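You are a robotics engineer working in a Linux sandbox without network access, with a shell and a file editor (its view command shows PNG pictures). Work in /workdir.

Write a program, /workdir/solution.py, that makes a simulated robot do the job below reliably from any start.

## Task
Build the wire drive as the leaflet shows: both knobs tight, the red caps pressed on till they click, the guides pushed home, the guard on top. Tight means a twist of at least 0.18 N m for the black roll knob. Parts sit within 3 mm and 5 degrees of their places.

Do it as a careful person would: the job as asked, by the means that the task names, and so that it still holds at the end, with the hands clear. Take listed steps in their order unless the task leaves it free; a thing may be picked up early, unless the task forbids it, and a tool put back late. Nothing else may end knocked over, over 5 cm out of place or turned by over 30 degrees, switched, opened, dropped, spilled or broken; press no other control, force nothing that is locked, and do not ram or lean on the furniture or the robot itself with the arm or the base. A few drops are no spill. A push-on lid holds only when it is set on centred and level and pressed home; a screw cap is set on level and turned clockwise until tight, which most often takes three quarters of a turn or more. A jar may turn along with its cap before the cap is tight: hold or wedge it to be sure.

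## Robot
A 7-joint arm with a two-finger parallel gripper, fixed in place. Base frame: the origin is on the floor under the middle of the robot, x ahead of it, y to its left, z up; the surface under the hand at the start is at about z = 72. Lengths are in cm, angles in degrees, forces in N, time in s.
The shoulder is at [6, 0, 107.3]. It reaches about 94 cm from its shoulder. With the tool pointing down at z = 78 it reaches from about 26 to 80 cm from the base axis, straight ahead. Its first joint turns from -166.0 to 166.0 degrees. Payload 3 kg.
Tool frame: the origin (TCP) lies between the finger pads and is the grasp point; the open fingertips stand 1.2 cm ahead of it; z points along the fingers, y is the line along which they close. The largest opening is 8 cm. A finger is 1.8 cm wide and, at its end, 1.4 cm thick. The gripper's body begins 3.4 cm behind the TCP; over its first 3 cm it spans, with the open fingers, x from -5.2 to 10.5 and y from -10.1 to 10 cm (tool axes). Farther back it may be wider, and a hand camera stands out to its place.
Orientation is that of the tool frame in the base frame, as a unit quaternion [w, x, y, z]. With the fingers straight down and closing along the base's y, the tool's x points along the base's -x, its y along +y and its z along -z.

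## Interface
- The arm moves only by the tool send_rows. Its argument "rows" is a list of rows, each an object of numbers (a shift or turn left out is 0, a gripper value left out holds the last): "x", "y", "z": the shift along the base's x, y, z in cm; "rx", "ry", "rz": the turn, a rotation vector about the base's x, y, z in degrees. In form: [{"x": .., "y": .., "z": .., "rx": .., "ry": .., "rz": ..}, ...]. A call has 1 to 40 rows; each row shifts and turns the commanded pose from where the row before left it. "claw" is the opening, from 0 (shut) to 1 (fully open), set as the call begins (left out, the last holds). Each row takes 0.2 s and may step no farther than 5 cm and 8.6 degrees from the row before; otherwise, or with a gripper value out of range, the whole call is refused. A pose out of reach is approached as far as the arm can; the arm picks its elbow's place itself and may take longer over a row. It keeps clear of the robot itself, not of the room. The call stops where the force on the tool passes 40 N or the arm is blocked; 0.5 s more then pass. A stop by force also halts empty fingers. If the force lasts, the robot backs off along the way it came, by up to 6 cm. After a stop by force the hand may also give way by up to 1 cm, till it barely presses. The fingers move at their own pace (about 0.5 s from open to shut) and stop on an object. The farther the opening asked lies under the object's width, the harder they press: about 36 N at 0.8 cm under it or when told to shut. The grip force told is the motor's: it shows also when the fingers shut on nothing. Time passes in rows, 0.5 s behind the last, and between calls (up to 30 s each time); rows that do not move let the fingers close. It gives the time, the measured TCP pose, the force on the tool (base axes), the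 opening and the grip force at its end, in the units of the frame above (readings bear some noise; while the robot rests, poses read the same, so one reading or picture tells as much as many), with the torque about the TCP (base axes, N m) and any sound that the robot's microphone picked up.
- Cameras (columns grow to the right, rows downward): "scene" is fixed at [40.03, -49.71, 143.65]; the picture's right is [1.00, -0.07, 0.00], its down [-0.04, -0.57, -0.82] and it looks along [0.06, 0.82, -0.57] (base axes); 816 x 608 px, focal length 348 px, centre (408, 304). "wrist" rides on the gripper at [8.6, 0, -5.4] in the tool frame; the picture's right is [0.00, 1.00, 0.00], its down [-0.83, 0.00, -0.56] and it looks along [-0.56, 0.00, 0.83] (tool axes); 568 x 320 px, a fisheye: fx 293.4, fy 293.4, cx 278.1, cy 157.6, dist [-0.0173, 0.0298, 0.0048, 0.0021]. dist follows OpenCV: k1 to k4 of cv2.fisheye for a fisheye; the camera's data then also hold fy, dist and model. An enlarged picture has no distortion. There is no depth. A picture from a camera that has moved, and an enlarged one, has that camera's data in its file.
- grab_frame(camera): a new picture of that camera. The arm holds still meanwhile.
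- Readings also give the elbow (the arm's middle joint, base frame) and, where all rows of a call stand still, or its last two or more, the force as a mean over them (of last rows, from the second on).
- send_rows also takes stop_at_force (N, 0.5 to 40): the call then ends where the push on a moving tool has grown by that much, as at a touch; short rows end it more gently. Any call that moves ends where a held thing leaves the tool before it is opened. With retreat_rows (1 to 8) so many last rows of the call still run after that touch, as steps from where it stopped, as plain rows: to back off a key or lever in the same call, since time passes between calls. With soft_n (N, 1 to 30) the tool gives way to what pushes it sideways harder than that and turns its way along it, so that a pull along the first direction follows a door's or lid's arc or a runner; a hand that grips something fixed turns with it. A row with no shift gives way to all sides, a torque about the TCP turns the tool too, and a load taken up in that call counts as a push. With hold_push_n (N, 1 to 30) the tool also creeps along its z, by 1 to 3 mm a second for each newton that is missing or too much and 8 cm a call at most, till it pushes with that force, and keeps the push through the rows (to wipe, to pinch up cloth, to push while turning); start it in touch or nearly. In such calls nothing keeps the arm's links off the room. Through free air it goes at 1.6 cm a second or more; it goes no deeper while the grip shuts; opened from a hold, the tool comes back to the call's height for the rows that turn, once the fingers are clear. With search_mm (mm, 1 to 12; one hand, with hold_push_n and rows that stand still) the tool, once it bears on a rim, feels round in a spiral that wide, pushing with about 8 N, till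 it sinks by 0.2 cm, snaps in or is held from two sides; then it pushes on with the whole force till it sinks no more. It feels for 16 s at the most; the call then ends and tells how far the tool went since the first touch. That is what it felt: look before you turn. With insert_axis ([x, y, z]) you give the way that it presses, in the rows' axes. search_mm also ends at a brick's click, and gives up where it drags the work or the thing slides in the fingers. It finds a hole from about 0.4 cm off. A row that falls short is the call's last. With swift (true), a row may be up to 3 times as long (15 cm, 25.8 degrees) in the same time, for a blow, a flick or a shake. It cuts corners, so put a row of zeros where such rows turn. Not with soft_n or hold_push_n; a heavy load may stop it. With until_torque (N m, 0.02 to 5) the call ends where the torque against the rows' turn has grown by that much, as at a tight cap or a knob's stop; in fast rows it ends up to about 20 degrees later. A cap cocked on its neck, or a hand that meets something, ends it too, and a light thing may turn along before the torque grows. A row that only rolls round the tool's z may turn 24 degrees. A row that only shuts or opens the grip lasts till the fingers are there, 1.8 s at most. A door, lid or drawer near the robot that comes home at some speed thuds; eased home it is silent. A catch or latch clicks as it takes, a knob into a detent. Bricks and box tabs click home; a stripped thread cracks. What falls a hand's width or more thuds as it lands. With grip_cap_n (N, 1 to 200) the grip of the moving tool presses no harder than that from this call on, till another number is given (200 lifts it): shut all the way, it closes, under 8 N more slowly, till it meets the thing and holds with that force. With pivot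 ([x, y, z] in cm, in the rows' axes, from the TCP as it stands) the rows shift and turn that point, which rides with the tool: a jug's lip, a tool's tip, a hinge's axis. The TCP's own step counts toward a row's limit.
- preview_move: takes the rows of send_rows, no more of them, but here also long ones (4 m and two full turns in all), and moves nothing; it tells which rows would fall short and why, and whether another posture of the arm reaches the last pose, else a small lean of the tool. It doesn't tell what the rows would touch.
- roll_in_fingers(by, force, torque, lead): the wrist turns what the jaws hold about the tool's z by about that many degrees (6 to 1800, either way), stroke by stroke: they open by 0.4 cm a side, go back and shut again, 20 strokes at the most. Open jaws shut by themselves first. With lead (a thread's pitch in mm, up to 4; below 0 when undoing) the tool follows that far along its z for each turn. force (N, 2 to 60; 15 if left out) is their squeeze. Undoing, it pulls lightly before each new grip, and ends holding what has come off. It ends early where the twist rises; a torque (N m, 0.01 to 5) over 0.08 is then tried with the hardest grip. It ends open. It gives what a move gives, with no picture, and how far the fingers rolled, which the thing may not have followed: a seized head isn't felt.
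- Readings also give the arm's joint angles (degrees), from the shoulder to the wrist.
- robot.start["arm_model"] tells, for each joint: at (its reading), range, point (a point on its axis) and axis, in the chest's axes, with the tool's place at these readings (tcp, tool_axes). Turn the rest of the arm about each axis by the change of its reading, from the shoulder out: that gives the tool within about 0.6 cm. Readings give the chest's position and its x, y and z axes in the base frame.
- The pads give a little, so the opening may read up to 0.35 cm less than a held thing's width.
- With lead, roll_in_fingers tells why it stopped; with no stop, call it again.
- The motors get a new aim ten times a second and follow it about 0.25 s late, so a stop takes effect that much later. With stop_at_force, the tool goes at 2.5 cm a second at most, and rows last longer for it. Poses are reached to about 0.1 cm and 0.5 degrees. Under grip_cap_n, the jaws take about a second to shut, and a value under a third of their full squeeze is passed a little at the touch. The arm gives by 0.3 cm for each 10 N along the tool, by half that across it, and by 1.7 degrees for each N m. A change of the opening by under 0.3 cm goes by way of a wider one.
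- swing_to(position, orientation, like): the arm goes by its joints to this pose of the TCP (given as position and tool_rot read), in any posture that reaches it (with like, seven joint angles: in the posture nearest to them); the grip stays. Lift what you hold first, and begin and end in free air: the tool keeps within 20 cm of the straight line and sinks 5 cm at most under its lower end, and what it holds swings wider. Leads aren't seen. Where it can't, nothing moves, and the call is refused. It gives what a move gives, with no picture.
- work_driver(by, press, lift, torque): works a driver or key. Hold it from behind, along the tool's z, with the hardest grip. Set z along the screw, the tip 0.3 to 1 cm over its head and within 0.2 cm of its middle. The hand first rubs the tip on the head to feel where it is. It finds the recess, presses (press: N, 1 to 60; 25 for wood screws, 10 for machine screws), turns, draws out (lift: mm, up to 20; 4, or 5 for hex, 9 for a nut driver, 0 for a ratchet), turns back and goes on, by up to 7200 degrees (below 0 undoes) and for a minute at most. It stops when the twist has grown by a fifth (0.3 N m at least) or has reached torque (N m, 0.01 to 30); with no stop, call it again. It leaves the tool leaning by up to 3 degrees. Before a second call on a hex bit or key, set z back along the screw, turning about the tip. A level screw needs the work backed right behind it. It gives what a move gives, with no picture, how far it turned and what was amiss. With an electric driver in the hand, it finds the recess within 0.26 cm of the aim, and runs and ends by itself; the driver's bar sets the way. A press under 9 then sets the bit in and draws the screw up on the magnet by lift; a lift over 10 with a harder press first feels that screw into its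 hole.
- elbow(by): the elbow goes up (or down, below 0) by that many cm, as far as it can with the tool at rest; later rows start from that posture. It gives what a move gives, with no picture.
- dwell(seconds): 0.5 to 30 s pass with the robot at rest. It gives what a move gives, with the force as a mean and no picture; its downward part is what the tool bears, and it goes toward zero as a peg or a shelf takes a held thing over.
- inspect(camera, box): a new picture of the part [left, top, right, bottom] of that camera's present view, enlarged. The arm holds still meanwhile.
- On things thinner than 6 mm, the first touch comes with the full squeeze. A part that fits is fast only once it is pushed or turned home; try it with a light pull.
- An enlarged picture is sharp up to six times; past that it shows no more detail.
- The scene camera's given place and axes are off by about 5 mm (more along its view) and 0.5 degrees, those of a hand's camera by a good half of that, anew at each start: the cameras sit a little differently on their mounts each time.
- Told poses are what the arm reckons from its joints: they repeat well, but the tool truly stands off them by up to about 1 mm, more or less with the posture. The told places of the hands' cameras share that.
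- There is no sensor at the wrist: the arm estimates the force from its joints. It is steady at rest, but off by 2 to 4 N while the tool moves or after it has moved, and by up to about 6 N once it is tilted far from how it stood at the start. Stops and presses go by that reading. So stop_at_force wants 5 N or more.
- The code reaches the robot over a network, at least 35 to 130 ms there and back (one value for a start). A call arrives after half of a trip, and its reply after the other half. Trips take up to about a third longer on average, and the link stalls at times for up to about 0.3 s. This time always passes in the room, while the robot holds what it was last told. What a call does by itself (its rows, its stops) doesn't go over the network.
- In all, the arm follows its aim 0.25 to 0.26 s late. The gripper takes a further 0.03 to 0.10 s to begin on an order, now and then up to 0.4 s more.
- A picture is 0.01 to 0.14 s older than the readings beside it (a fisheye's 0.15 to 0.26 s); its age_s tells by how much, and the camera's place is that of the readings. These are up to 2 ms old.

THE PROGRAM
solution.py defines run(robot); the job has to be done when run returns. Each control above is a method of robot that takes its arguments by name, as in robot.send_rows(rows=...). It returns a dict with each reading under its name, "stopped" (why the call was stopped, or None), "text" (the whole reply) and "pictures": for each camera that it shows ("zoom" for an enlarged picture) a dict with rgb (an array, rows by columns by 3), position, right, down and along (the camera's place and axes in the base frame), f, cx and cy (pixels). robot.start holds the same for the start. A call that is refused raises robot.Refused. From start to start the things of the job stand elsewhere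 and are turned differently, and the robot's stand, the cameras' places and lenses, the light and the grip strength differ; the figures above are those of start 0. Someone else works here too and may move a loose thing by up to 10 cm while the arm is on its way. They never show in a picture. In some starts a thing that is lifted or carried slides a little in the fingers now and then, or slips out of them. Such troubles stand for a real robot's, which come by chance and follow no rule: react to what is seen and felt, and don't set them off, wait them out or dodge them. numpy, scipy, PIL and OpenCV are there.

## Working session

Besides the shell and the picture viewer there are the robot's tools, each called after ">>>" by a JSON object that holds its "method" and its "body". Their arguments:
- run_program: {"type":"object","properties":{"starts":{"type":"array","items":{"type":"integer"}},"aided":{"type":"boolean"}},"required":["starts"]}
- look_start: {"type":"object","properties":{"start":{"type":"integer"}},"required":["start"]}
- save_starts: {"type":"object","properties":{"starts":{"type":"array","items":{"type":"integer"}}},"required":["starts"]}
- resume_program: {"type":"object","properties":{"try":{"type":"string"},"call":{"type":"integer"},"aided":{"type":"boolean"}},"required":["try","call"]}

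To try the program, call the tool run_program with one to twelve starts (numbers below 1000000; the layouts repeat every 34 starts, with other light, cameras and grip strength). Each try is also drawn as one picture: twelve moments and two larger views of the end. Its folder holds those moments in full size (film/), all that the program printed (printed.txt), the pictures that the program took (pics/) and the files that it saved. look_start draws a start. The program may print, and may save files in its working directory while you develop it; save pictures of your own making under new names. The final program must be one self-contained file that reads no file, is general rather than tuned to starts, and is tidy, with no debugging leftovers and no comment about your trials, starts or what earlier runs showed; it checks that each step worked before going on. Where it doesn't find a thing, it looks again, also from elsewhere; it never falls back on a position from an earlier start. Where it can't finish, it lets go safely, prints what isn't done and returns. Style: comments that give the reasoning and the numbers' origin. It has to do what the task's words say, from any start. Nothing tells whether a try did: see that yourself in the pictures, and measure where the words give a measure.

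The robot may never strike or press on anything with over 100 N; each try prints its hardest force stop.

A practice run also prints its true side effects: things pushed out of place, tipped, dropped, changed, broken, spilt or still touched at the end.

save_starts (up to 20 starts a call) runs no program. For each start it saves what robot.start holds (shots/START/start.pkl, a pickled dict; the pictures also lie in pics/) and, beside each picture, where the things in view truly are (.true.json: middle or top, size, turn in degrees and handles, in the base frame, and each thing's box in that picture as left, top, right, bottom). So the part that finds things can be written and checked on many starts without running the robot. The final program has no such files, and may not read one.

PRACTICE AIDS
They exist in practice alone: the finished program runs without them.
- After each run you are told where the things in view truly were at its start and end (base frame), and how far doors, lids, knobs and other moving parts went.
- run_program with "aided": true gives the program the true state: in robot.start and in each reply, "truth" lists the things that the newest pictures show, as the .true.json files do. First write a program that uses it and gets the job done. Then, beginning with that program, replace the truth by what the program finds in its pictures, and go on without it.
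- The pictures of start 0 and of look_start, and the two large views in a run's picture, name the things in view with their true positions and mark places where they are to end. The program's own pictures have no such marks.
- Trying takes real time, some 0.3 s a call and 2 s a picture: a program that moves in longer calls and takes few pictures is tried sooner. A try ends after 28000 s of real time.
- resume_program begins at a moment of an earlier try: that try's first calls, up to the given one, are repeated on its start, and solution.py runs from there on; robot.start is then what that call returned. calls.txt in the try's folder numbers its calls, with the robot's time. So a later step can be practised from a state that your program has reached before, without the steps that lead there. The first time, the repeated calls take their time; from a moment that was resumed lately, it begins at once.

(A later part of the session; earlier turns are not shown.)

View /workdir/runs/032_start1045/film.png

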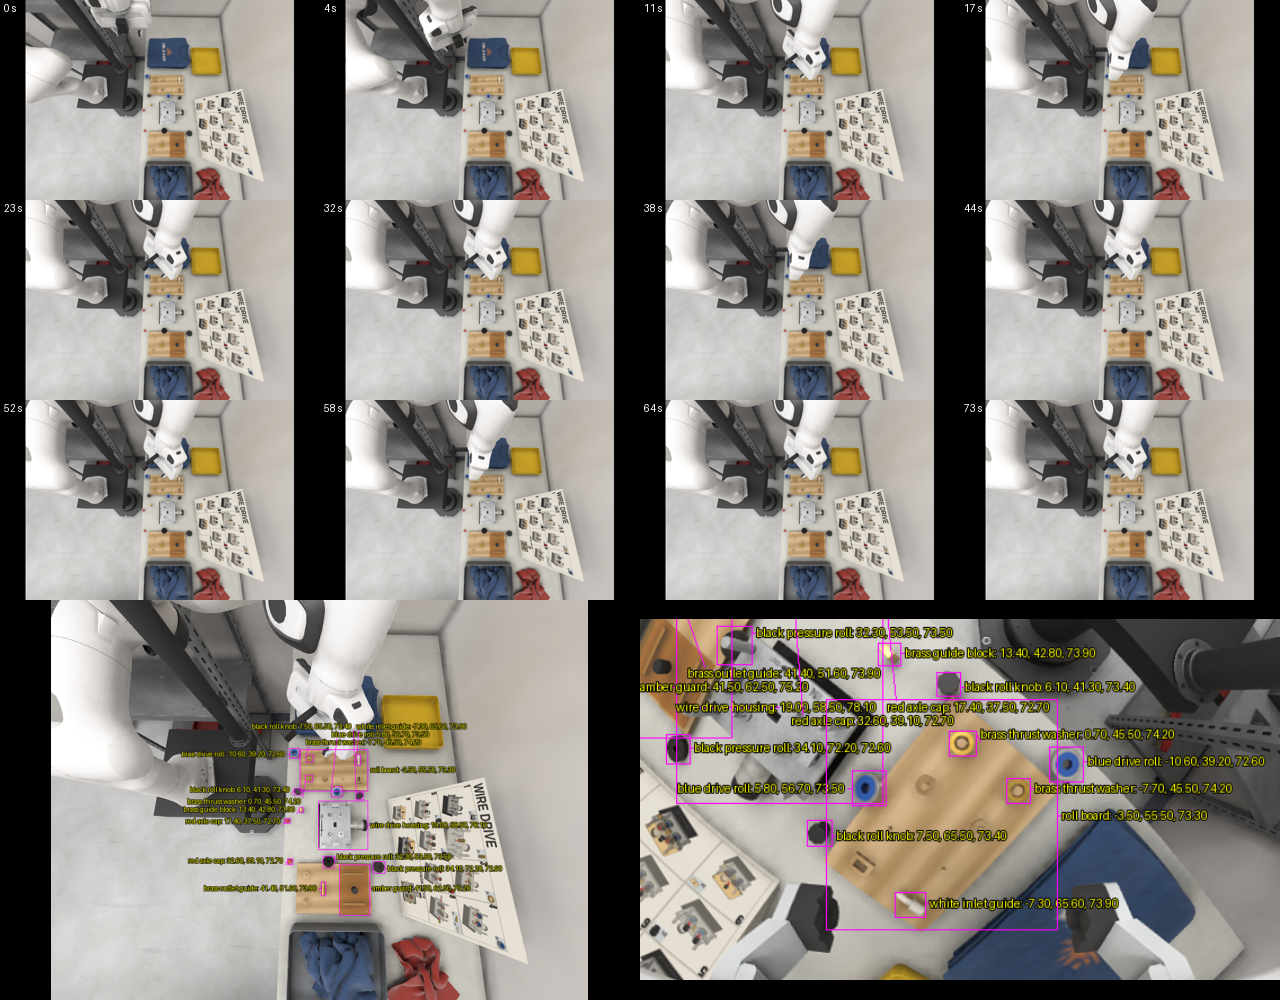

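```bash
cd /workdir; cat src/50_arm.py src/55_plan.py
```

```text
# ---------------------------------------------------------------------------
# The arm
# ---------------------------------------------------------------------------

DOWN = np.diag([-1.0, 1.0, -1.0])      # fingers down, the camera looking towards +x
ROW_SHIFT, ROW_TURN, ROW_ROLL, MAX_ROWS = 4.5, 8.3, 23, 40    # just inside the limits of send_rows
FULL_OPENING = 8.0


def tool_axes(yaw, pitch=0.0):
    """Fingers down and the camera looking along yaw; pitch > 0 lifts the camera."""
    return about(EZ, yaw) @ about(EY, pitch) @ DOWN


def tool_yaw(R):
    return heading(R[..., 1]) - 90


class Kinematics:
    """What the arm reaches with its elbow up. The sizes are those of robot.start["arm_model"]."""
    UPPER, FORE = 32.66, 39.28      # shoulder to elbow, elbow to wrist
    CRANK = 12.1                    # angle between the forearm's axis and the line to the elbow
    ASIDE, AHEAD = 8.8, 20.7        # from the wrist to the TCP, across and along the tool
    SPAN = 24.0, 71.3               # shoulder to wrist, with the elbow a little inside its limits
    WRIST = 5.2                     # its radius about the hinge

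    def __init__(self, start):
        chest = Pose(start["chest position"], np.array(start["chest axes"]).T)
        self.shoulder = chest(start["arm_model"]["point"][1])

    def bearing(self, point):
        return heading(point - self.shoulder)

    def radius(self, point):
        return np.linalg.norm((point - self.shoulder)[..., :2], axis=-1)

    def solve(self, poses):
        """Whether the poses are in easy reach, points along the wrist's hinge, and the last joint's turn."""
        z = poses.axis
        hinge = unit(np.cross(EZ, poses.p - self.shoulder))     # the sixth joint's axis
        for _ in range(6):
            offset = unit(np.cross(z, hinge))
            wrist = poses.p - self.AHEAD * z - self.ASIDE * offset
            span = np.linalg.norm(wrist - self.shoulder, axis=-1)
            side = unit(np.cross(EZ, wrist - self.shoulder))
            cosine = (span ** 2 + self.FORE ** 2 - self.UPPER ** 2) / (2 * span * self.FORE)
            dip = np.arccos(np.clip(cosine, -1, 1))[..., None] + np.radians(self.CRANK)
            straight = unit(wrist - self.shoulder)
            forearm = np.cos(dip) * straight + np.sin(dip) * np.cross(side, straight)
            # With tool and forearm nearly in line the arm swings its elbow instead of its wrist.
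            across = np.cross(forearm, z)
            hinge = unit(across * np.sign(dot(across, side) + 0.1)[..., None] + 0.15 * side)
        bend = np.degrees(np.arctan2(dot(forearm, offset), dot(forearm, z)))
        roll = wrap(np.degrees(np.arctan2(dot(offset, poses.R[..., 1]), -dot(offset, poses.R[..., 0]))) + 45)
        most_roll = np.interp(angle_between(forearm, z), [10, 35], [100, 152])     # the joint allows 164
        ok = (span > self.SPAN[0]) & (span < self.SPAN[1]) & (bend > -24) & (abs(roll) < most_roll)
        return ok, np.array([wrist + hinge * left for left in (0, 4, 8)]), roll     # the forearm passes on the left

    def twist(self, pose):
        """The tool's yaw, unwrapped so that the last joint stays within its range."""
        rough = self.bearing(pose.p) + 45 - self.solve(pose)[2]
        return rough + wrap(tool_yaw(pose.R) - rough)


class Arm:
    """Sends the rows, and keeps the latest readings and the commanded pose."""

    def __init__(self, robot):
        self.robot = robot
        self.joints = Kinematics(robot.start)
        self.read(robot.start)
        self.aim = self.pose
        self.lens = View(robot.start["pictures"]["wrist"]).within(self.pose)
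        self.calibrated = False
        self.heard = ""

    def read(self, reply):
        w, x, y, z = reply["tool_rot"]
        self.pose = Pose(reply["position"], Rotation.from_quat([x, y, z, w]).as_matrix())
        self.force = np.array(reply.get("mean force", reply["wrist_force"]))
        self.opening = reply["opening"]
        self.reply = reply

    def call(self, control, aim=None, **arguments):
        """Runs a control. Rows count from the commanded pose, which is `aim` if all went
        as sent. Otherwise it is reckoned from the measured pose and the arm's give."""
        self.read(getattr(self.robot, control)(**arguments))
        self.heard += str(self.reply.get("heard", ""))
        give = self.pose.R @ (self.force @ self.pose.R * [0.015, 0.015, 0.03])
        felt = self.pose.shifted(-give if np.linalg.norm(self.force) > 3.5 else 0)
        if aim is None or self.reply["stopped"] or np.linalg.norm(aim.p - felt.p) > 0.3:
            self.aim = felt
        else:
            # Joint friction scatters single readings, so they are only blended in.
            self.aim = Pose(aim.p + 0.2 * (felt.p - aim.p), turn(0.2 * turn_vector(felt.R @ aim.R.T)) @ aim.R)
        return self.reply

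    def blend(self, a, b, share):
        """The pose that share of the way from a to b, turning the way the last joint allows."""
        yaw_a, yaw_b = self.joints.twist(a), self.joints.twist(b)
        lean_a = about(EZ, -yaw_a) @ a.R
        lean = turn_vector(about(EZ, -yaw_b) @ b.R @ lean_a.T)
        R = about(EZ, yaw_a + share * (yaw_b - yaw_a)) @ about(lean, share) @ lean_a
        return Pose(a.p + np.multiply.outer(share, b.p - a.p), R)

    def between(self, a, b, step, step_turn):
        """Poses from a to b, one for each row."""
        R = self.blend(a, b, np.linspace(0, 1, 11)).R
        turned = 10 * np.linalg.norm(turn_vector(R[1:] @ R[:-1].swapaxes(1, 2)), axis=1).max()
        n = int(np.ceil(max(np.linalg.norm(b.p - a.p) / step, turned / step_turn)))
        return list(self.blend(a, b, np.arange(1, n + 1) / n))

    def rows(self, poses):
        steps = [np.r_[b.p - a.p, turn_vector(b.R @ a.R.T)] for a, b in zip([self.aim] + poses, poses)]
        return [dict(zip(("x", "y", "z", "rx", "ry", "rz"), step.tolist())) for step in steps]

    def path(self, start, goals, step=ROW_SHIFT, step_turn=ROW_TURN):
        """One pose for each row. It waits a row at each corner, which the arm would cut."""
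        poses = []
        for a, b in zip([start, *goals], goals):
            if not alike(a, b, 0.002, 0.02):
                poses += poses[-1:] + self.between(a, b, step, step_turn)
        return poses or [goals[-1]]

    def move(self, *goals, step=ROW_SHIFT, settle=0, **options):
        """Goes through the goals in straight lines. True unless it was stopped."""
        return self.follow(self.path(self.aim, goals, step) + [goals[-1]] * settle, **options)

    def follow(self, poses, **options):
        rows = self.rows(poses)
        for i in range(0, len(rows), MAX_ROWS):
            if self.call("send_rows", poses[i:i + MAX_ROWS][-1], rows=rows[i:i + MAX_ROWS], **options)["stopped"]:
                return False
        return True

    def trim(self, goal, point, axis):
        """Joint friction leaves the tool up to 1 mm off. This aims further till, seen along
        the axis, the point of the tool is where the goal has it."""
        for _ in range(4):
            miss = goal(point) - self.pose(point)
            miss -= axis * (miss @ axis)
            if np.linalg.norm(miss) < 0.025:
                break
            self.move(self.aim.shifted(miss))

    def roll(self, angle, sink=0.0):
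        """Turns the upright tool about itself, which may go in longer rows than other turns."""
        n = int(abs(angle) / ROW_ROLL) + 1
        aim = Pose(self.aim.p - EZ * sink, about(EZ, angle) @ self.aim.R)
        return not self.call("send_rows", aim, rows=[{"rz": angle / n, "z": -sink / n}] * n)["stopped"]

    def swing(self, pose, like):
        x, y, z, w = Rotation.from_matrix(pose.R).as_quat()
        with suppress(self.robot.Refused):      # nothing has moved then
            self.call("swing_to", position=pose.p.tolist(), orientation=[w, x, y, z], like=like)

    def set_opening(self, width, **options):
        claw = float(np.clip(width / FULL_OPENING, 0, 1))
        self.call("send_rows", self.aim, rows=[{}], claw=claw, **options)
        return self.opening

    @property
    def hand(self):
        return (fingers(self.opening) + Solid(PALM.pieces[:1])).placed(self.pose)

    def calibrate(self):
        """The camera sits up to 0.8 cm off its told place. The pads, which it always sees, say how."""
        view, pads = self.picture(self.pose(EZ * 0.3), 6.5).within(self.pose), pad_edges(self.opening)
        view.hand = Solid()
        shifts = grid(*[np.arange(-0.96, 0.97, 0.08)] * 3)
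        rough = Pose(shifts[rate_shifts(pads, Pose(), view, shifts, 0.06).argmax()])
        found, agreement = fit(pads, rough, [view], [1, 1, 1, 0, 0, 0], [0.2, 0.12, 0.06, 0.05])
        if agreement > FAIR:
            self.lens.camera, self.calibrated = found.inverse() * self.lens.camera, True

    def picture(self, point, radius):
        """An enlarged wrist picture of what lies within `radius` of the point."""
        target = self.pose.local(point)
        half = max(self.lens.f * np.arctan(radius / np.linalg.norm(target - self.lens.eye)), self.lens.size[0] / 12)
        middle = np.clip(self.lens.pixels(target), 20, self.lens.size - 20)
        # The box has to stay within the frame; the enlargement is square about its middle.
        half = np.minimum(half, np.minimum(middle, self.lens.size - middle))
        reply = self.robot.inspect(camera="wrist", box=np.r_[middle - half, middle + half].tolist())
        # The camera's told place strays by 1 mm from the told tool, to which it is in truth fixed.
        return View(reply["pictures"]["zoom"], self.pose * self.lens.camera, self.hand)


# ---------------------------------------------------------------------------
# Planning: where the hand fits
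# ---------------------------------------------------------------------------

TABLE_TOP = box((-300, 300), (-300, 300), (TABLE - 5, TABLE), 1000)
PICK_PLAY, RELEASE_PLAY = 0.9, 0.35      # how much wider than the part the jaws open
PUSH_PLAY = 0.45                         # between a part and the fingers that come down to push it
LOOK_HEIGHT = 5.0                        # of the last look above a grasp
MOST_LEAN = 53                           # beyond this the palm meets the table
PAD_MIDDLE = 0.38                        # along the tool's z
FAR = 77                                 # from the shoulder; out there the hand must lean, and few poses fit
DETOUR = 30                              # a cost above that of any direct way


class Bench:
    """What is known to be on the table."""

    def __init__(self):
        self.table = None       # a frame along the table, half-way between the boards
        self.housing = None
        self.boards = Solid()
        self.leaflet = Solid()
        self.bin = Solid()
        self.clutter = np.zeros((0, 3))     # columns: x, y, top
        self.loose = []         # parts as last seen; some may turn out to be none
        self.done = []          # seats that hold their parts

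    def fitted(self, colour=None):
        return union(seat.solid for seat in self.done if colour in (None, seat.kind.colour)).placed(self.housing)

    @property
    def drive(self):
        return HOUSING.solid.placed(self.housing) + self.fitted()

    @property
    def drive_shape(self):
        """The housing with its fitted parts. Of those only the rolls sit true enough to lend it their edges."""
        rolls = [seat for seat in self.done if seat.kind in (DRIVE_ROLL, PRESSURE_ROLL)]
        return Shape([HOUSING.edges] + [moved_edges(seat.pose, seat.kind.shape.edges) for seat in rolls],
                     HOUSING.walls, [HOUSING.body] + [seat.solid for seat in self.done])

    def wanted(self, kind):
        return sum(seat.kind is kind and seat not in self.done for seat in SEATS)

    def likeliest(self, kind):
        return sorted((part for part in self.loose if part.kind is kind), key=lambda part: -part.score)

    def believed(self):
        return [part for kind in LOOSE_KINDS + [GUARD] for i, part in enumerate(self.likeliest(kind))
                if i < self.wanted(kind) or part.score > 0.7]

    def obstacles(self, but=None):
        """All that the hand has to keep off. Of the part that it is about to take, that is only the guard's plate."""
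        spared = Solid(but.solid.pieces[:1]) if but and but.kind is GUARD else Solid()
        parts = union(part.solid for part in self.believed() if part is not but)
        return self.boards + self.drive + self.leaflet + self.bin + parts + spared

    def note(self, found, overrule):
        """Takes in new sightings. Of two at one place it keeps the surer, or with `overrule` the new one."""
        for new in found:
            rivals = [old for old in self.loose if np.linalg.norm(old.pose.p - new.pose.p) < 1.6]
            if overrule or all(old.score < new.score for old in rivals):
                self.loose = [old for old in self.loose if old not in rivals] + [new]


class Relief:
    """The heights of the things on the table, as maps in which their outlines have grown by several margins.
    What clears such a map also has a free way straight up."""
    CELL = 0.1
    MARGINS = 0.1, 0.2, 0.3, 0.6, 1.2

    def __init__(self, solid, columns):
        extent = np.vstack([solid.wire, columns])
        self.corner = extent[:, :2].min(0) - 2
        heights = np.full(self.cells(extent.max(0) + 2), TABLE, np.float32)
        np.maximum.at(heights, tuple(self.cells(columns).T), columns[:, 2])
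        heights = cv2.dilate(heights, disc(0.7 / self.CELL))
        for planes, wire in solid.pieces:
            cells = self.cells(wire)
            low, high = cells.min(0), cells.max(0) + 1
            covered = np.zeros(high - low, np.uint8)
            cv2.fillConvexPoly(covered, cv2.convexHull((cells - low)[:, ::-1].astype(np.int32)), 1)
            cells = np.argwhere(covered) + low
            roofs = planes[planes[:, 2] > 0.1]
            tops = -((self.corner + self.CELL * cells) @ roofs[:, :2].T + roofs[:, 3]) / roofs[:, 2]
            heights[tuple(cells.T)] = np.maximum(heights[tuple(cells.T)], tops.min(1))
        self.maps = {margin: cv2.dilate(heights, disc(round(margin / self.CELL))) for margin in self.MARGINS}
        self.size = np.array(heights.shape)

    def cells(self, points):
        return ((points[..., :2] - self.corner) / self.CELL + 0.5).astype(int)

    def headroom(self, points, *margins):
        """For each margin, the least height above the things of each set of points."""
        cells = np.clip(self.cells(points), 0, self.size - 1)
        index = cells[..., 0] * self.size[1] + cells[..., 1]
        return np.array([(points[..., 2] - self.maps[margin].take(index)).min(-1) for margin in margins])


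@dataclass(eq=False)
class Hold:
    """A part in the fingers: its pose in the tool frame and its width there."""
    kind: Kind
    pose: Pose
    width: float
    setbacks: int = 0

    @property
    def solid(self):
        return self.kind.shape.solid.placed(self.pose)
< truncated lines 300-367 >
...80, 30)).T
        R = tool_axes(yaw + aside, pitch)
        poses = Pose(point - (R @ self.arm.lens.camera(np.outer(distance, EZ))[..., None])[..., 0], R)
        costs = self.effort(poses) - lean_cost(abs(pitch))
        costs += (distance - distances[0]) / 4 + abs(pitch - pitches[0]) / 15 + abs(aside) / 90
        costs += 12 * self.hidden(point + np.vstack([ring(r, 0.8, 8)[:, :3] for r in (1.0, 2.5)]), poses)
        hand = poses(np.vstack([PALM_SKIN, finger_skin(FULL_OPENING)]))
        costs[(self.relief.headroom(hand, 1.2)[0] < 1.5) | (hand[..., 2].min(1) < TABLE + 8)] = np.inf
        return Plan(costs.min(), poses[costs.argmin()])

    def route(self, goal, load, opening):
        """Corners of a low way to the goal: up, across in an arch, and down again. It is free for the
        fingers as they are, as they will be, and shut, as they are if their load slips out."""
        start, joints = self.arm.aim, self.arm.joints
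        moving = np.vstack([PALM_SKIN, load] + [finger_skin(width) for width in {self.arm.opening, opening, 0}])

        def eased(pose):
            """The pose moved to a distance from the shoulder at which any lean is in reach."""
            radius = joints.radius(pose.p)
            return pose.shifted((pose.p - joints.shoulder) * [1, 1, 0] * (np.clip(radius, 48, 62) / radius - 1))

        middle = eased(self.arm.blend(eased(start), eased(goal), 0.5))
        options = []
        for via in ([], [middle], [eased(start)], [eased(goal)], [eased(start), middle, eased(goal)]):
            poses = stacked([start] + self.arm.path(start, [*via, goal], 1.5, 3))
            lifts = np.maximum(0, 1.2 - self.relief.headroom(poses(moving), 1.2)[0])
            rests = arch(lifts)
            corners = sorted(set(rests).union(*(np.flatnonzero(alike(poses, bend, 0.01, 0.1)) for bend in via)))
            poses = poses.shifted(np.outer(np.interp(np.arange(len(lifts)), rests, lifts[rests]), EZ))
            options.append(((~joints.solve(poses)[0]).sum(), len(options), [poses[i] for i in corners] + [goal]))
            if not options[-1][0]:
                break
        return min(options)[2]

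    # Taking and putting

    def rate_grasps(self, kind, pose, tools, widths, cost=0.0):
        """Plans for those of the tool poses, with their widths across the jaws, that can take the part at its pose.
        Taking it with the pads' ends, or off their middle, leaves more room."""
        lifts = np.arange(0, 0.95, 0.15)
        aside, index = grid((0, -0.35, 0.35), np.arange(len(widths))).T
        tools, widths = tools[index.astype(int)], widths[index.astype(int)]
        tools = tools.shifted(aside[:, None] * tools.R[..., 0])
        costs = cost + 6 * abs(aside) + self.effort(tools, EZ * LOOK_HEIGHT, EZ * 2 * LOOK_HEIGHT)
        for tool in self.shunned:
            costs[alike(tools, tool, 2.5, 25)] = np.inf
        for width in set(widths):
            table = self.crowding(tools, np.where(widths == width, costs, np.inf), width + PICK_PLAY, lifts)
            table[PAD_MIDDLE - np.outer(tools.axis[:, 2], lifts) > 1.15] = np.inf
            # Lifted with their line aslant, the jaws would shove the part before they hold it.
            table += 2.5 * lifts ** 2 + 2 * (width - kind.width) + 10 * np.outer(abs(tools.R[:, 2, 1]), lifts)
            # Shutting, the fingers must not catch on what the part lies on.
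            fit = np.isfinite(table).any(1)
            room = self.relief.headroom(tools[fit](finger_skin(width)), 0.1)[0]
            unseen = self.hidden(pose(0.7 * kind.outline[::6]) + EZ * 0.6, tools[fit].shifted(EZ * LOOK_HEIGHT))
            table[fit] += np.where(room[:, None] + lifts < 0.08, np.inf, 3 * unseen[:, None])
            for i, j in np.argwhere(np.isfinite(table)):
                tool = tools[i].shifted(EZ * lifts[j])
                held = tool.inverse() * pose
                yield Plan(table[i, j], tool, Hold(kind, Pose(held.p * [1, 0, 1], held.R), width))

    def grasps(self, part):
        """The ways to take a part with the jaws closing square across its axis."""
        kind = part.kind
        far = self.arm.joints.radius(part.pose.p) > FAR
        spins = np.arange(0, 360, {BLOCK: 90, DRIVE_ROLL: 5}.get(kind, 5 if far else 10))
        spin, pitch = grid(spins, np.arange(-175, 181, 2.5 if far or kind in GUIDES else 5)).T
        R = tool_axes(spin, pitch)
        widths = np.where((kind is BLOCK) & (spin % 180 > 0), 2 * BLOCK_SPANS[0][1], kind.width)
        for pose in [part.pose, part.pose * Pose(R=about(EX, 180))][:1 + kind.reversible]:
            for rank, grip in enumerate(kind.grips):
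                if not kind.reversible or pose.axis[2] > -0.3:
                    tools = pose * Pose(EZ * grip - PAD_MIDDLE * R[..., 2], R)
                    yield from self.rate_grasps(kind, pose, tools, widths, 0.6 * rank)

    def pinches(self, part):
        """Makeshift ways to take it from any side, good enough to bring it out of a corner."""
        R = tool_axes(*grid(np.arange(0, 360, 10), np.arange(-50, 51, 5)).T)
        for along in (0, -0.35, 0.35):
            point = part.pose(EZ * along * part.kind.half_height)
            widths = np.ceil(8 * abs((part.solid.wire - point) @ R[..., 1].T).max(0)) / 4
            yield from self.rate_grasps(part.kind, part.pose, Pose(point - PAD_MIDDLE * R[..., 2], R), widths)

    def pick(self, part, seat, housing):
        """The grasp from which the part goes best into its seat. Failing that, one from which it can
        be put down upright, or on its side, to be taken anew; each such step down costs a DETOUR."""
        rank = 0
        for ways, tilts in ((self.grasps, [None, *part.kind.rests]), (self.pinches, part.kind.rests)):
            grasps = sorted(ways(part))
            for tilt in tilts:
                best, known = Plan(np.inf), {}
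                for grasp in grasps:
                    if grasp.cost > best.cost - 0.3:
                        break
                    hold, key = grasp.hold, grasp.hold.key
                    if key not in known:
                        known[key] = (self.seating(hold, seat, housing, 0.1).cost if tilt is None
                                      else self.leans(hold, tilt)[0].min())
                    best = min(best, Plan(grasp.cost + known[key], grasp.tool, hold))
                if best:
                    return Plan(best.cost + DETOUR * rank, best.tool, best.hold)
                rank += 1
        return Plan(np.inf)

    def pushing(self, part, way, length):
        """The best pose from which the shut fingers push the part that far, with one of their four flat sides."""
        wire, across = part.solid.wire, np.cross(EZ, way)
        side, pitch, aside = grid(range(0, 360, 90), range(-30, 31, 5), (0, -0.2, 0.2, -0.45, 0.45)).T
        aside = np.where(side % 180, aside, 2 * aside)      # side by side, the two fingers make a wider face
        R = tool_axes(heading(way) + side, pitch)
        skin = Pose(np.zeros((len(R), 3)), R)(finger_skin(0))
        height = wire[:, 2].min() + 0.2 - skin[..., 2].min(1)
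        front = np.where(skin[..., 2] + height[:, None] < wire[:, 2].max() + 0.3, skin @ way, -np.inf).max(1)
        ahead = (wire @ way).min() - PUSH_PLAY - front
        sideways = (part.pose.p - 1.2 * R[..., 2]) @ across + aside
        tools = Pose(np.c_[ahead, sideways, height] @ [way, across, EZ], R)
        costs = self.effort(tools, EZ * LOOK_HEIGHT, way * length) + 2 * abs(aside)
        for tool in self.shunned:
            costs[alike(tools, tool, 1.0, 25)] = np.inf
        stations = np.linspace(0, length + PUSH_PLAY, 8)
        costs = np.max([self.crowding(tools.shifted(way * along), costs, 0)[:, 0] for along in stations], 0)
        room = self.relief.headroom(part.pose(0.7 * part.kind.outline) + np.outer(stations, way)[:, None], 0.1)[0]
        return Plan(costs.min() if room.min() > min(0, room[0]) - 0.1 else np.inf, tools[costs.argmin()])

    def dislodging(self, part, seat, bench):
        """A short push after which a cornered part can be taken: the plan for it, and the part's shift."""
        best, shift, v = Plan(np.inf), None, bench.table.local(part.pose.p)[1]
        for length, angle in grid((2.5, 5, 8), np.arange(0, 360, 22.5)):
            way = about(EZ, bench.table.yaw + angle) @ EX
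            push, moved = self.pushing(part, way, length), Part(part.kind, part.pose.shifted(way * length))
            if push and bench.table.local(moved.pose.p)[1] > min(-14, v - 0.5):     # not on to the table's near edge
                push.cost += length / 10 + self.pick(moved, seat, bench.housing).cost
                best, shift = (push, way * length) if push < best else (best, shift)
        return best, shift

    def seating(self, hold, seat, housing, doubt=0.0):
        """The best pose of the hand for letting go of the part in its seat, with room for that doubt about the hold."""
        kind, goal = hold.kind, housing * seat.pose
        # A knob has to sit on the wrist's own axis to be screwed on; the others may be a little askew.
        if kind not in (*GUIDES, GUARD) and angle_between(hold.pose.axis, -EZ) > (4 if kind is KNOB else 26):
            return Plan(np.inf)
        tools = spun(goal, np.arange(0, 360, kind.period if kind.period >= 60 else 2.5)) * hold.pose.inverse()
        entry = (seat.run + 0.4 + doubt) * goal.axis
        drops, opening = np.linspace(0, seat.drop, 7), hold.width + RELEASE_PLAY
        costs = self.effort(tools, entry, entry + EZ * LOOK_HEIGHT)
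        if kind is KNOB:        # the first stroke should be a long one, for the thread to catch
            costs += np.maximum(0, self.arm.joints.solve(tools)[2] + 70) / 40
        if kind in GUIDES:
            # The palm passes the posts only leaning outwards. Where the arm is too short
            # for that, the guide is put in part of the way.
            costs = np.hstack([self.crowding(tools.shifted((drop - doubt) * goal.axis), costs, opening)
                               for drop in drops]) + 4 * drops ** 0.5
        else:
            costs = self.crowding(tools, costs, opening, drops)
        costs += 2 * drops
        i, j = np.unravel_index(costs.argmin(), costs.shape)
        return Plan(costs[i, j], tools[i].shifted(goal.axis * drops[j]), hold)

    def pressing(self, seat, housing, run):
        """The best pose and opening of the empty hand in which, coming from `run` out, it touches the part's
        outer end once that is home: with its tips, astride the shaft if there is one, or a guide with their side."""
        home = housing * seat.pose
        if seat.kind in GUIDES:
            R = tool_axes(*grid(housing.yaw + np.array([0, 180]), np.arange(-30, 31, 2)).T)
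            touch = 0.7 * R[..., 2] - np.outer(0.9 + 0.6 * abs(R[..., 2] @ home.axis), home.axis)
        else:
            R = tool_axes(np.arange(0, 360, 5))
            touch = 1.2 * R[..., 2]
        tools = Pose(home(EZ * seat.kind.half_height) - touch, R)
        opening = 1.8 if seat.kind in (WASHER, DRIVE_ROLL, PRESSURE_ROLL) else 0.0
        costs = self.effort(tools, run * home.axis, run * home.axis + EZ * LOOK_HEIGHT)
        costs = self.crowding(tools.shifted(0.1 * home.axis), costs, opening)[:, 0]
        costs += abs(wrap(tool_yaw(R) - tool_yaw(self.arm.aim.R))) / 90
        return Plan(costs.min(), tools[costs.argmin()]), opening

    def sweep(self, tool):
        """How far the upright hand can turn about itself from this pose: clockwise (below 0) and back."""
        limits = []
        for sign in (-1, 1):
            angles = sign * np.arange(0, 300, 5)
            tools = level(np.tile(tool.p, (len(angles), 1)), angles) * Pose(R=tool.R)
            free = self.relief.headroom(tools(PALM_SKIN), 0.6)[0] > 0.2
            free &= sign * (angles - self.arm.joints.solve(tool)[2]) < 140
            limits.append(angles[max(0, np.argmin(free) - 1)])
        return limits

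    def leans(self, hold, tilt):
        """Costs and poses of the hand that put the part on a bare table at the origin, to settle at that tilt."""
        tools = Pose(np.zeros((35, 3)), tool_axes(0, np.arange(-51, 52, 3)))
        lowest = [tools(points)[..., 2].min(1) for points in (hold.solid.wire, finger_skin(0), PALM.wire)]
        height = np.max([0.08 - lowest[0], 0.15 - lowest[1], 0.3 - lowest[2]], 0)
        fall = height + lowest[0]
        off = abs(angle_between((tools * hold.pose).axis, EZ) - tilt) / hold.kind.steady
        costs = 4 * off ** 2 + 6 * fall + lean_cost(angle_between(tools.axis, -EZ))
        shifts = np.outer(height, EZ) - tools(hold.pose.p) * [1, 1, 0]
        return np.where((off <= 1) & (fall < 0.4), costs, np.inf), tools.shifted(shifts)

    def clearings(self, table):
        """Flat, free spots on the table and the boards, the roomiest first."""
        spots = table(grid(np.arange(-30, 30.1, 1.5), np.arange(-12, 15.1, 1.5), [0]))
        spots[:, 2] -= self.relief.headroom(spots[:, None], 0.1)[0]

        def rises(radius, margin):
            return -self.relief.headroom((spots[:, None] + ring(radius, 0, 24)[:, :3])[:, :, None], margin)[0]

        unevenness = abs(np.hstack([rises(radius, 0.3) for radius in (0.7, 1.4, 2.1)])).max(1)
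        flat = (spots[:, 2] < BOARD_TOP + 0.1) & (unevenness < 0.05)
        crowded = sum(np.clip(rises(radius, 1.2).max(1) / radius, 0, 1) for radius in (2.4, 4, 6, 9))
        costs = crowded + abs(self.arm.joints.radius(spots) - 56) / 16
        chosen = []
        for spot in spots[flat][np.argsort(costs[flat])]:
            if all(np.linalg.norm(spot - other) > 4 for other in chosen):
                chosen.append(spot)
        return np.array(chosen[:12]).reshape(-1, 3)

    def restings(self, hold, tilt, table):
        """Plans for putting the part down at that tilt, the best first; one for each spot and quarter turn."""
        costs, tools = self.leans(hold, tilt)
        lean, spots = tools[costs.argmin()], self.clearings(table)
        if not np.isfinite(costs.min()) or not len(spots):
            return []
        spot, yaw = grid(np.arange(len(spots)), np.arange(0, 360, 15)).T
        tools = level(spots[spot], yaw) * lean
        costs = self.effort(tools, EZ * LOOK_HEIGHT, EZ * 2 * LOOK_HEIGHT) + 0.15 * spot
        costs = self.crowding(tools, costs, hold.width + 2 * PICK_PLAY).reshape(-1, 6)
        best = [Plan(row.min(), tools[6 * i + row.argmin()], hold) for i, row in enumerate(costs)]
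        return sorted(filter(None, best))


def lean_cost(angle):
    return angle / 50 + (angle / 45) ** 2


def arch(heights):
    """The indices at which a string stretched over the heights rests on them."""
    corners = [0]
    while corners[-1] < len(heights) - 1:
        rest = heights[corners[-1] + 1:] - heights[corners[-1]]
        slopes = rest / np.arange(1, len(rest) + 1)
        corners.append(len(heights) - 1 - int(np.argmax(slopes[::-1] > slopes.max() - 0.02)))
    return corners
```

```bash
cd /workdir; cat src/60_look.py src/90_run.py; cat dev/aid.py
```

```text
# ---------------------------------------------------------------------------
# Getting about and looking
# ---------------------------------------------------------------------------

MOST_CREEP = 30         # of the third joint, which stands at 0 while the elbow is up, as Kinematics takes it to be


class Setback(Exception):
    """An attempt has gone wrong in a way that a new one may mend."""


class Scout:
    """Moves the hand about the bench and keeps track of what is where."""

    def __init__(self, robot):
        self.arm = Arm(robot)
        self.bench = Bench()
        self.white = None       # the table's colour in the wrist camera
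        self.hold = None
        self.setbacks = 0       # in a row
        self.bumped = False     # whether the hand may have pushed the housing
        self.shunned = []       # poses of the hand in which it met something, or missed its part

    def planner(self, but=None, ease=0):
        return Planner(self.arm, self.bench.obstacles(but), shrunk(self.bench.clutter, ease), self.shunned)

    @property
    def load(self):
        return self.hold.solid.wire if self.hold else np.zeros((0, 3))

    @property
    def slipped(self):
        """Whether the jaws no longer stand on the held part's width; the pads' give explains 0.35 cm."""
        return bool(self.hold) and abs(self.arm.opening - self.hold.width) > 0.45

    def check_grip(self):
        if self.slipped:
            raise Setback("it slipped in the fingers")

    def go(self, *goals, **options):
        """A move through free air."""
        arrived = self.arm.move(*goals, **options) and alike(self.arm.pose, goals[-1], 0.8, 4)
        self.check_grip()
        if not arrived:
            self.bumped = self.bench.housing is not None
            raise Setback("the hand did not get there")

    def travel(self, planner, goal, opening=None):
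        """Goes to the goal. The fingers take a new opening once the hand has risen clear."""
        if opening is None:
            self.go(*planner.route(goal, self.load, self.arm.opening), settle=1)
        else:
            risen, *corners = planner.route(goal, self.load, opening)
            if risen.p[2] > self.arm.aim.p[2] + 0.6:
                self.go(risen)
            self.go(risen, *corners, settle=1, claw=opening / FULL_OPENING)

    def unwind(self):
        """While the upper arm is upright, the first and third joints can creep against each other till one is at its
        end. The swing that undoes this may stray by 20 cm and sink by 5, so it is made well above the leaflet."""
        arm = self.arm
        if abs(arm.reply["joint angles"][2]) > MOST_CREEP:
            bearing = float(arm.joints.bearing(arm.pose.p))
            high = level([*arm.joints.shoulder[:2], TABLE + LEAFLET_HEIGHT + 12], bearing) * Pose(EX * 50, DOWN)
            arm.move(*self.planner().route(high, self.load, arm.opening), settle=1)
            if arm.pose.p[2] > high.p[2] - 2:
                arm.swing(high, like=[bearing, 0, 0, 120, 0, 60, 0])

    def approach(self, goal, force=8, step=0.5, settle=0):
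        """A slow move that ends at a touch. Gives how far it is from the goal."""
        self.arm.move(goal, step=step, settle=settle, stop_at_force=force)
        self.check_grip()
        return np.linalg.norm(goal.p - self.arm.pose.p)

    def face(self, planner, point, distances, yaw=None, **options):
        """Takes the camera to the best place at one of the distances from a point; after a setback, to another side."""
        yaw = (self.arm.joints.bearing(point) if yaw is None else yaw) + (0, 40, -40)[self.setbacks % 3]
        place = planner.viewpoint(point, distances, yaw, **options)
        if not place:
            raise Setback("there is no place to look from")
        self.travel(planner, place.tool, None if self.hold else FULL_OPENING)

    def view_from(self, planner, point, radius, *where, **options):
        self.face(planner, point, *where, **options)
        return self.arm.picture(point, radius)

    def survey(self):
        """Finds everything in six pictures. The first time, it keeps above wherever the leaflet may stand."""
        bench, robot, first = self.bench, self.arm.robot, self.bench.housing is None
        if first:
            fixed_views = [View(robot.grab_frame(camera=name)["pictures"][name]) for name in ("scene", "wrist")]
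            bench.table = find_table(fixed_views)
        unknown = Planner(self.arm, box((-45, 45), (-20, 45), (0, LEAFLET_HEIGHT), 5).placed(bench.table))
        planner = unknown if first else self.planner()
        spots = bench.table([(-22, -7, 0), (-22, 10, 0), (0, 10, 0), (0, -7, 0), (23, -7, 0), (23, 10, 0)])
        views = []
        for spot in spots:
            if not self.arm.calibrated:
                self.arm.calibrate()
            views += [self.view_from(planner, spot, 24, [37, 40, 44], bench.table.yaw + 90, pitches=(20, 10, 0, -10))]
        if not self.arm.calibrated:
            raise Setback("the camera does not show the pads clearly")
        if first:
            self.find_furniture(fixed_views[0], views)
        else:
            self.find_boards(views)
        bench.loose = []
        if bench.wanted(GUARD):
            rails_middle = bench.table * Pose([BOARD_OFFSET, 7, BOARD_TOP - TABLE + 2.0])
            guard = find_guard(rails_middle, 14, range(0, 180, 4), views[4:], bench.drive)
            bench.loose += [guard] * (guard.score > SURE)
        bench.clutter = find_clutter(bench.table, views, self.white, bench.obstacles())
        for view in views:
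            bench.note(self.sightings(view, on_drive=not first), overrule=False)
        # Parts that lie right beside the clutter were taken for some of it.
        parts = union(part.solid for part in bench.believed())
        bench.clutter = bench.clutter[parts.distance(bench.clutter * [1, 1, 0] + EZ * BOARD_TOP) > 1]

    def find_boards(self, views):
        """True if the survey's views show both boards. They stand loose, and may have been pushed."""
        raised, yaws = self.bench.table.shifted(EZ * (BOARD_TOP - TABLE)), range(-16, 17, 2)
        left, a = find_shape(ROLL_BOARD, raised * Pose(-EX * BOARD_OFFSET), 6, yaws, views[:2], play=0.01)
        right, b = find_shape(GUARD_BOARD, raised * Pose(EX * BOARD_OFFSET), 6, yaws, views[4:], play=0.01)
        if min(a, b) > FAIR:
            self.bench.boards = ROLL_BOARD.solid.placed(left) + GUARD_BOARD.solid.placed(right)
        return min(a, b) > FAIR

    def find_furniture(self, scene, views):
        bench = self.bench
        self.white = table_colour(views)
        bench.table = table = find_table([scene] + views)
        leaflet, a = find_leaflet(table, [scene] + [views[i] for i in (1, 2, 5)])
        housing, b = find_shape(HOUSING, table.shifted(EZ * (PLATE_TOP - TABLE)), 14, range(0, 360, 6), views[2:3],
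                                step=0.5)
        laundry, c = find_shape(BIN, table * Pose(EX * BIN_OFFSET), 7, range(-12, 13, 2), views[4:], play=0.01)
        if min(a, b, c) < FAIR or not self.find_boards(views):
            raise Setback("the boards, the leaflet, the bin and the housing were not all found")
        bench.leaflet, bench.bin, bench.housing = LEAFLET.solid.placed(leaflet), BIN.solid.placed(laundry), housing

    def finder(self, view):
        bench = self.bench
        guard = union(part.solid for part in bench.likeliest(GUARD))
        return Finder(view, self.white, TABLE_TOP + bench.boards + bench.drive, bench.leaflet + bench.bin + guard)

    def sightings(self, view, on_drive):
        """The loose parts in a view. The drive is searched only on demand, as its own details pass for parts."""
        bench, finder = self.bench, self.finder(view)
        drive, fitted = bench.drive, bench.fitted()

        def possible(point):
            u, v, _ = bench.table.local(point)
            return abs(u) < 46 and -23 < v < 32 and (on_drive or drive.distance(point)[0] > 0.15)

        kinds = list(filter(bench.wanted, LOOSE_KINDS))
        maps = {name: finder.colours(name, bench.fitted(name)) for name in sorted({kind.colour for kind in kinds})}
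        parts = [part for part in finder.parts(kinds, maps, bench.believed(), possible)
                 if fitted.distance(part.pose.p)[0] > 0.1 and bench.leaflet.distance(part.pose.p)[0] > 0]
        # The rims of the tray and the bin, the leaflet's margin and the drive's foot and edges look much like parts.
        for part in parts:
            u, v, _ = bench.table.local(part.pose.p)
            grey = part.kind.colour in ("black", "white")
            if abs(u) > 34.5 or abs(v) > 20.5 or grey and (drive + bench.leaflet).distance(part.solid.wire).min() < 0.5:
                part.score *= 0.75
        return parts

    def update(self, view, on_drive=False):
        """Brings the list of loose parts up to date. One that the view should show and doesn't loses credit."""
        bench = self.bench
        for part in bench.loose:
            if part.kind is not GUARD and view.shows(part.pose(part.kind.outline) + EZ, bench.drive, 10).all():
                part.score /= 2
        bench.note(self.sightings(view, on_drive), overrule=True)
        bench.loose = [part for part in bench.loose if part.score > 0.15]

    def look_at(self, part):
        """The part as a picture from here shows it, if it is still about there."""
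        kind = part.kind
        view = self.arm.picture(part.pose.p, max(4.0, kind.reach + 1))
        if kind is GUARD:
            found = find_guard(part.pose, 2.4, range(-9, 10, 3), [view], self.bench.drive)
            return found if found.score > SURE else None
        finder = self.finder(view)
        colours = finder.colours(kind.colour)
        found = [other for other in finder.track(part, colours) if other.score > 0.35
                 and angle_between(matched(part.pose, other.pose, kind).axis, part.pose.axis) < 20]
        if found:
            return max(found, key=lambda other: other.score)
        # Half hidden, it can't be fitted. Its place stands if its colour is in whatever shows of it.
        spots = part.pose(0.7 * kind.outline)
        spots = spots[view.shows(spots + EZ * 0.3, finder.screens)]
        return part if len(spots) < 4 or sample(colours, view.pixels(spots[None])).mean() > 0.4 else None

    def visit(self, part):
        """Takes a close look at a part and its neighbours, and a wide one if it isn't there. Gives it as seen."""
        bench, point = self.bench, part.pose.p
        on_drive, planner = bench.drive.distance(point)[0] < 2.5, self.planner()
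        bench.loose.remove(part)        # if the hand can't get there, a new survey has to find it again
        if part.kind is GUARD:
            view = self.view_from(planner, point, 20, [32, 37])
            found = find_guard(part.pose, 12, range(0, 180, 4), [view], bench.drive)
            bench.loose += [found] * (found.score > SURE)
        else:
            view = self.view_from(planner, point, 6.5, [19, 23, 28])
            bench.loose.append(part)
            self.update(view, on_drive)
        in_view = 17 if part.kind is GUARD else 2
        for seen in bench.likeliest(part.kind):
            if seen is not part and seen.score > 0.37 and np.linalg.norm(seen.pose.p - point) < in_view:
                return seen
        bench.loose = [other for other in bench.loose if other is not part]
        if part.score > 0.2:
            self.update(self.view_from(self.planner(), point, 16, [31, 36]), on_drive)
        return None

    def measure_housing(self, view, screens, narrow):
        """Corrects the housing's pose, also after it has been pushed a little. True if the view shows it.
        A narrow view tells the distance poorly, so there the height stays as it was."""
        bench, shape = self.bench, self.bench.drive_shape
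        ticks = np.arange(-0.48, 0.49, 0.08)
        shifts = grid(ticks, ticks, [0] if narrow else ticks[3:-3])
        pose = bench.housing.shifted(shifts[rate_shifts(shape, bench.housing, view, shifts, 0.05, screens).argmax()])
        spread = [0.2, 0.2, 0, 0, 0, 0.5] if narrow else [0.2, 0.2, 0.2, 0.15, 0.15, 0.5]
        reaches = [0.15, 0.1, 0.06, 0.04, 0.04]
        pose, agreement = fit(shape, pose, [view], spread, reaches, screens)
        if agreement < SURE:
            pose = find_shape(shape, bench.housing, 2.4, range(-12, 13, 2), [view], screens, step=0.2, play=0.01)[0]
            pose, agreement = fit(shape, pose, [view], spread, reaches, screens)
        if agreement > FAIR:
            bench.housing = pose
        return agreement > FAIR

    def find_housing(self):
        """Looks for the housing from high above, for when it is no longer where it was."""
        bench = self.bench
        view = self.view_from(self.planner(), bench.housing.p, 20, [34, 38])
        pose, agreement = find_shape(bench.drive_shape, level([*bench.housing.p[:2], PLATE_TOP], bench.housing.yaw), 13,
                                     range(-90, 91, 5), [view], step=0.5)
        if agreement < 0.4:
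            raise Setback("the housing is not to be seen")
        bench.housing = pose


def run(robot):
    builder = Builder(robot)
    # Each step covers or crowds those before it, so the work ends at the first that fails.
    for seat in SEATS:
        if not builder.build(seat):
            break
    builder.retire()
    left = [seat.kind.name for seat in SEATS if seat not in builder.bench.done]
    print("Not fitted: " + ", ".join(left) if left else "The wire drive is built.")


# ---- development only ----
import pickle,time
np.set_printoptions(suppress=True,precision=3,linewidth=170)
LOG=[]
def log(*a): print(f"[{LOG[0].arm.reply.get('t',0):6.1f}]",*a,flush=True)
def ps(P): return f"{P.p.round(3)} {turn_vector(P.R).round(1)}"
PICS=[]; STORED=[]
_pic=Arm.picture
def _picture(self,point,radius):
    v=_pic(self,point,radius); v.n=len(PICS)+len(STORED); PICS.append(v); v.marks=[]; v.opening=self.opening; v.tool=self.pose; v.t=self.reply.get('t',0)
    if len(PICS)>7: flush(PICS.pop(0))
    return v
Arm.picture=_picture
def flush(v):
    im=(255*(v.rgb/255.)**.75).astype(np.uint8).copy()
    for px,col in v.marks:
        for u in px: cv2.circle(im,tuple((u*16).astype(int).tolist()),12,col,-1,cv2.LINE_AA,4)
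    cv2.imwrite(f'm{v.n:03d}.jpg',im[...,::-1])
    STORED.append(dict(jpg=cv2.imencode('.jpg',v.rgb,[cv2.IMWRITE_JPEG_QUALITY,97,cv2.IMWRITE_JPEG_SAMPLING_FACTOR,0x111111])[1],f=v.f,c=v.centre,cam=(v.camera.p,v.camera.R),tool=(v.tool.p,v.tool.R),opening=v.opening,t=v.t,note=getattr(v,'note',{})))
def dump_pics():
    for v in PICS: flush(v)
    pickle.dump(STORED,open('views.pkl','wb'))
def mark(v,shape,pose,screens,col): v.marks.append((v.pixels(pose(shape.visible_edges(v,pose,screens)[:,:3])),col))
def note(v,**k): v.note={**getattr(v,'note',{}),**k}
def wrap_method(cls,name,after):
    old=getattr(cls,name)
    def new(self,*a,**k):
        t=time.process_time(); r=old(self,*a,**k); after(self,r,time.process_time()-t,*a,**k); return r
    setattr(cls,name,new)
def _mh(b,r,dt,view,*a,**k):
    H=b.bench.housing; log(f'  housing #{view.n} {r} a={LASTFIT[0]:.2f}',ps(H)); mark(view,b.bench.drive_shape,H,(b.hold.solid.placed(b.arm.pose) if b.hold else Solid()),(0,255,0)); note(view,housing=(H.p,H.R),done=len(b.bench.done))
wrap_method(Scout,'measure_housing',_mh)
def _mo(b,r,dt,view,*a,**k):
    h=b.hold
    if h is None: return
    log(f'  hold #{view.n} a={r:.2f} open {b.arm.opening}',h.pose.p.round(3),'axis',h.pose.axis.round(3),'spin',round(heading(h.pose.R[:,0]),1)); mark(view,h.kind.shape,b.arm.pose*h.pose,Solid(),(255,0,255)); note(view,hold=(h.kind.name,h.pose.p,h.pose.R))
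wrap_method(Handler,'measure_hold',_mo)
def _fp(f,r,dt,*a,**k):
    log(f"  found #{getattr(f.view,'n','?')} {dt:.1f}s",[(p.kind.name.split()[0][:3]+p.kind.name.split()[-1],round(float(p.score),2),p.pose.p.round(2).tolist(),round(angle_between(p.pose.axis,EZ))) for p in r[:8]])
    for p in r: mark(f.view,p.kind.shape,p.pose,Solid(),(0,255,255))
wrap_method(Finder,'parts',_fp)
def _call(a,r,dt,control,aim=None,**k):
    n=len(k.pop('rows',[])); extra=[l for l in r['text'].split('\n') if any(w in l.lower() for w in('heard','sound','click','crack','thud','stop','rolled','felt','sank','went','short'))]
    if r['stopped'] or extra or VERBOSE: log(f'   {control} n={n}',k,'->',a.pose.p.round(3),'err',None if aim is None else (a.pose.p-aim.p).round(3),'F',a.force.round(1),'M',r['moment'],'op',a.opening,'|',[e[:110] for e in extra] or r['stopped'])
wrap_method(Arm,'call',_call)
VERBOSE=False
import io,os
def save_ck(b,name):
    G=globals(); ids={id(v):k for k,v in G.items() if isinstance(v,(Kind,Shape,type)) and getattr(v,'__module__',__name__)==__name__}
    class P(pickle.Pickler):
        def persistent_id(s,o):
            if isinstance(o,Seat): return ('s',SEATS.index(o))
            if o is b.arm.robot: return ('r',0)
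            if id(o) in ids: return ('g',ids[id(o)])
    mis=b.mishaps; b.mishaps=(); keep=b.arm.reply; b.arm.reply={'t':keep['t']}; b.arm.lens.known_slopes={}
    P(open(f'ck_{name}.pkl','wb')).dump(b); b.arm.reply=keep; b.mishaps=mis
def load_ck(robot,f):
    class U(pickle.Unpickler):
        def persistent_load(s,i): return SEATS[i[1]] if i[0]=='s' else robot if i[0]=='r' else globals()[i[1]]
    b=U(open(f,'rb')).load(); b.arm.read(robot.start); return b
def _is(b,r,dt,seat):
    v=PICS[-1]; mark(v,seat.kind.shape,b.bench.housing*seat.pose*r[0],Solid(),(255,0,255)); log(f'  seated #{v.n} a={r[1]:.2f}',ps(r[0]))
wrap_method(Builder,'inspect_seat',_is)
wrap_method(Builder,'proud',lambda b,r,dt,seat:log('  proud',round(r,2),'F',b.arm.force.round(1)))
def _en(b,r,dt,seat,tool):
    home=b.bench.housing*seat.pose; tip=(b.arm.pose*b.hold.pose)(-EZ*seat.kind.half_height); d=tip-home.p; y=tool.R[:,1]
    log('  entered',seat.kind.name,'|',round(float(d@np.cross(y,home.axis)),3),round(float(d@y),3))
wrap_method(Builder,'enter',_en)
wrap_method(Builder,'twist',lambda b,r,dt:log('  twist',round(r,3),'grip',b.arm.reply['finger_force'],b.arm.pose.p))
wrap_method(Builder,'screw',lambda b,r,dt,*a:log('  screwed',round(r,3)))
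wrap_method(Planner,'sweep',lambda b,r,dt,*a:log('  sweep',r))

LASTFIT=[0]
_fit=fit
def fit(*a,**k):
    r=_fit(*a,**k); LASTFIT[0]=r[1]; return r
_fs=find_shape
def find_shape(shape,around,reach,yaws,views,*a,**k):
    t=time.process_time(); r=_fs(shape,around,reach,yaws,views,*a,**k); name=[n for n,v in globals().items() if v is shape] or ['GUARD' if shape is GUARD.shape else 'DRIVE']
    log(f'  shape {name[0]} a={r[1]:.2f}',ps(r[0]),round(time.process_time()-t,1),'s')
    for v in views:
        if hasattr(v,'marks'): mark(v,shape,r[0],Solid(),(0,255,0))
    return r
def _sv(b,r,dt):
    log('  survey',round(dt),'s white',b.white,[(p.kind.name.split()[0][:3]+p.kind.name.split()[-1],round(float(p.score),2),p.pose.p.round(1).tolist()) for k in LOOSE_KINDS+[GUARD] for p in b.bench.likeliest(k)[:b.bench.wanted(k)+1]]); SURVEYS.append(0); save_ck(b,f'survey{len(SURVEYS)}')
wrap_method(Scout,'survey',_sv)
wrap_method(Handler,'choose',lambda b,r,dt,seat:log('  plan',round(r[2].cost,2),r[2].tool.p,'yaw',round(tool_yaw(r[2].tool.R)),'lean',round(angle_between(r[2].tool.axis,-EZ)),r[2].hold.pose.p,'askew',round(angle_between(r[2].hold.pose.axis,-EZ)),f'{dt:.1f}s'))
wrap_method(Handler,'put_down',lambda b,r,dt,*a:log('  put down',b.bench.loose[-1].pose.p))
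wrap_method(Builder,'press',lambda b,r,dt,*a:log('  pressed',r,b.arm.heard))
wrap_method(Handler,'take',lambda b,r,dt,*a:(log('  grip',b.arm.reply['finger_force']),save_ck(b,f'{len(b.bench.done)}_{b.arm.reply["t"]:.0f}h')))
_att=Builder.attempt
def _attempt(b,seat):
    if sum(n==len(b.bench.done) for n,_ in SETBACKS)>=MAXSET: raise KeyError("too many setbacks")
    log('===',len(b.bench.done),seat.kind.name,'(held)' if b.hold else ''); save_ck(b,f'{len(b.bench.done)}_{b.arm.reply["t"]:.0f}'); return _att(b,seat)
Builder.attempt=_attempt
_inst=Builder.install
def _install(b,pl,seat,plan):
    log('  seating',round(plan.cost,2),'yaw',round(wrap(tool_yaw(plan.tool.R)-b.bench.housing.yaw)),'drop',round((b.bench.housing*seat.pose).local(plan.part.p)[2],2)); return _inst(b,pl,seat,plan)
Builder.install=_install
_init=Builder.__init__
def _init2(b,robot): _init(b,robot); LOG.append(b); b.mishaps=b.mishaps[:2]
Builder.__init__=_init2
wrap_method(Arm,'calibrate',lambda a,r,dt:log('calib',round(LASTFIT[0],2),a.lens.eye))
_run=run; CK=None
def run(robot):
    import traceback
    try:
        if CK:
            b=load_ck(robot,CK); LOG.append(b)
            for seat in SEATS[len(b.bench.done):NSEATS]:
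                if not b.build(seat): break
            b.retire()
        else: _run(robot)
    except Exception: log('CRASH',traceback.format_exc())
    finally:
        dump_pics(); print('\n'*3+' '*2600); print('END',len(LOG[0].bench.done),'done;',SETBACKS)
SURVEYS=[]; MAXSET=5; NSEATS=14; SETBACKS=[]
_si=Setback.__init__
def _si2(e,*a): Exception.__init__(e,*a); log('SETBACK',*a); SETBACKS.append((len(LOG[0].bench.done),a[0][:30]))
Setback.__init__=_si2
wrap_method(Planner,'dislodging',lambda b,r,dt,*a:log('  DISLODGE',round(r[0].cost,2),r[1],r[0] and ps(r[0].tool),f'{dt:.1f}s'))
wrap_method(Handler,'dislodge',lambda b,r,dt,part,seat:log('  dislodged',r,part.pose.p))
JOINTS=[]
wrap_method(Arm,'read',lambda a,r,dt,reply:JOINTS.append((reply.get('t',0),*reply['joint angles'],*reply['position'],*reply['elbow'])))
wrap_method(Arm,'swing',lambda a,r,dt,*k,**kk:log('  SWING',JOINTS[-2][1:8],'->',JOINTS[-1][1:8],a.pose.p,a.reply['stopped'],a.reply['text'][-200:].replace('\n',' ')))
_dp=dump_pics
def dump_pics(): _dp(); np.save('joints.npy',np.array(JOINTS))
```

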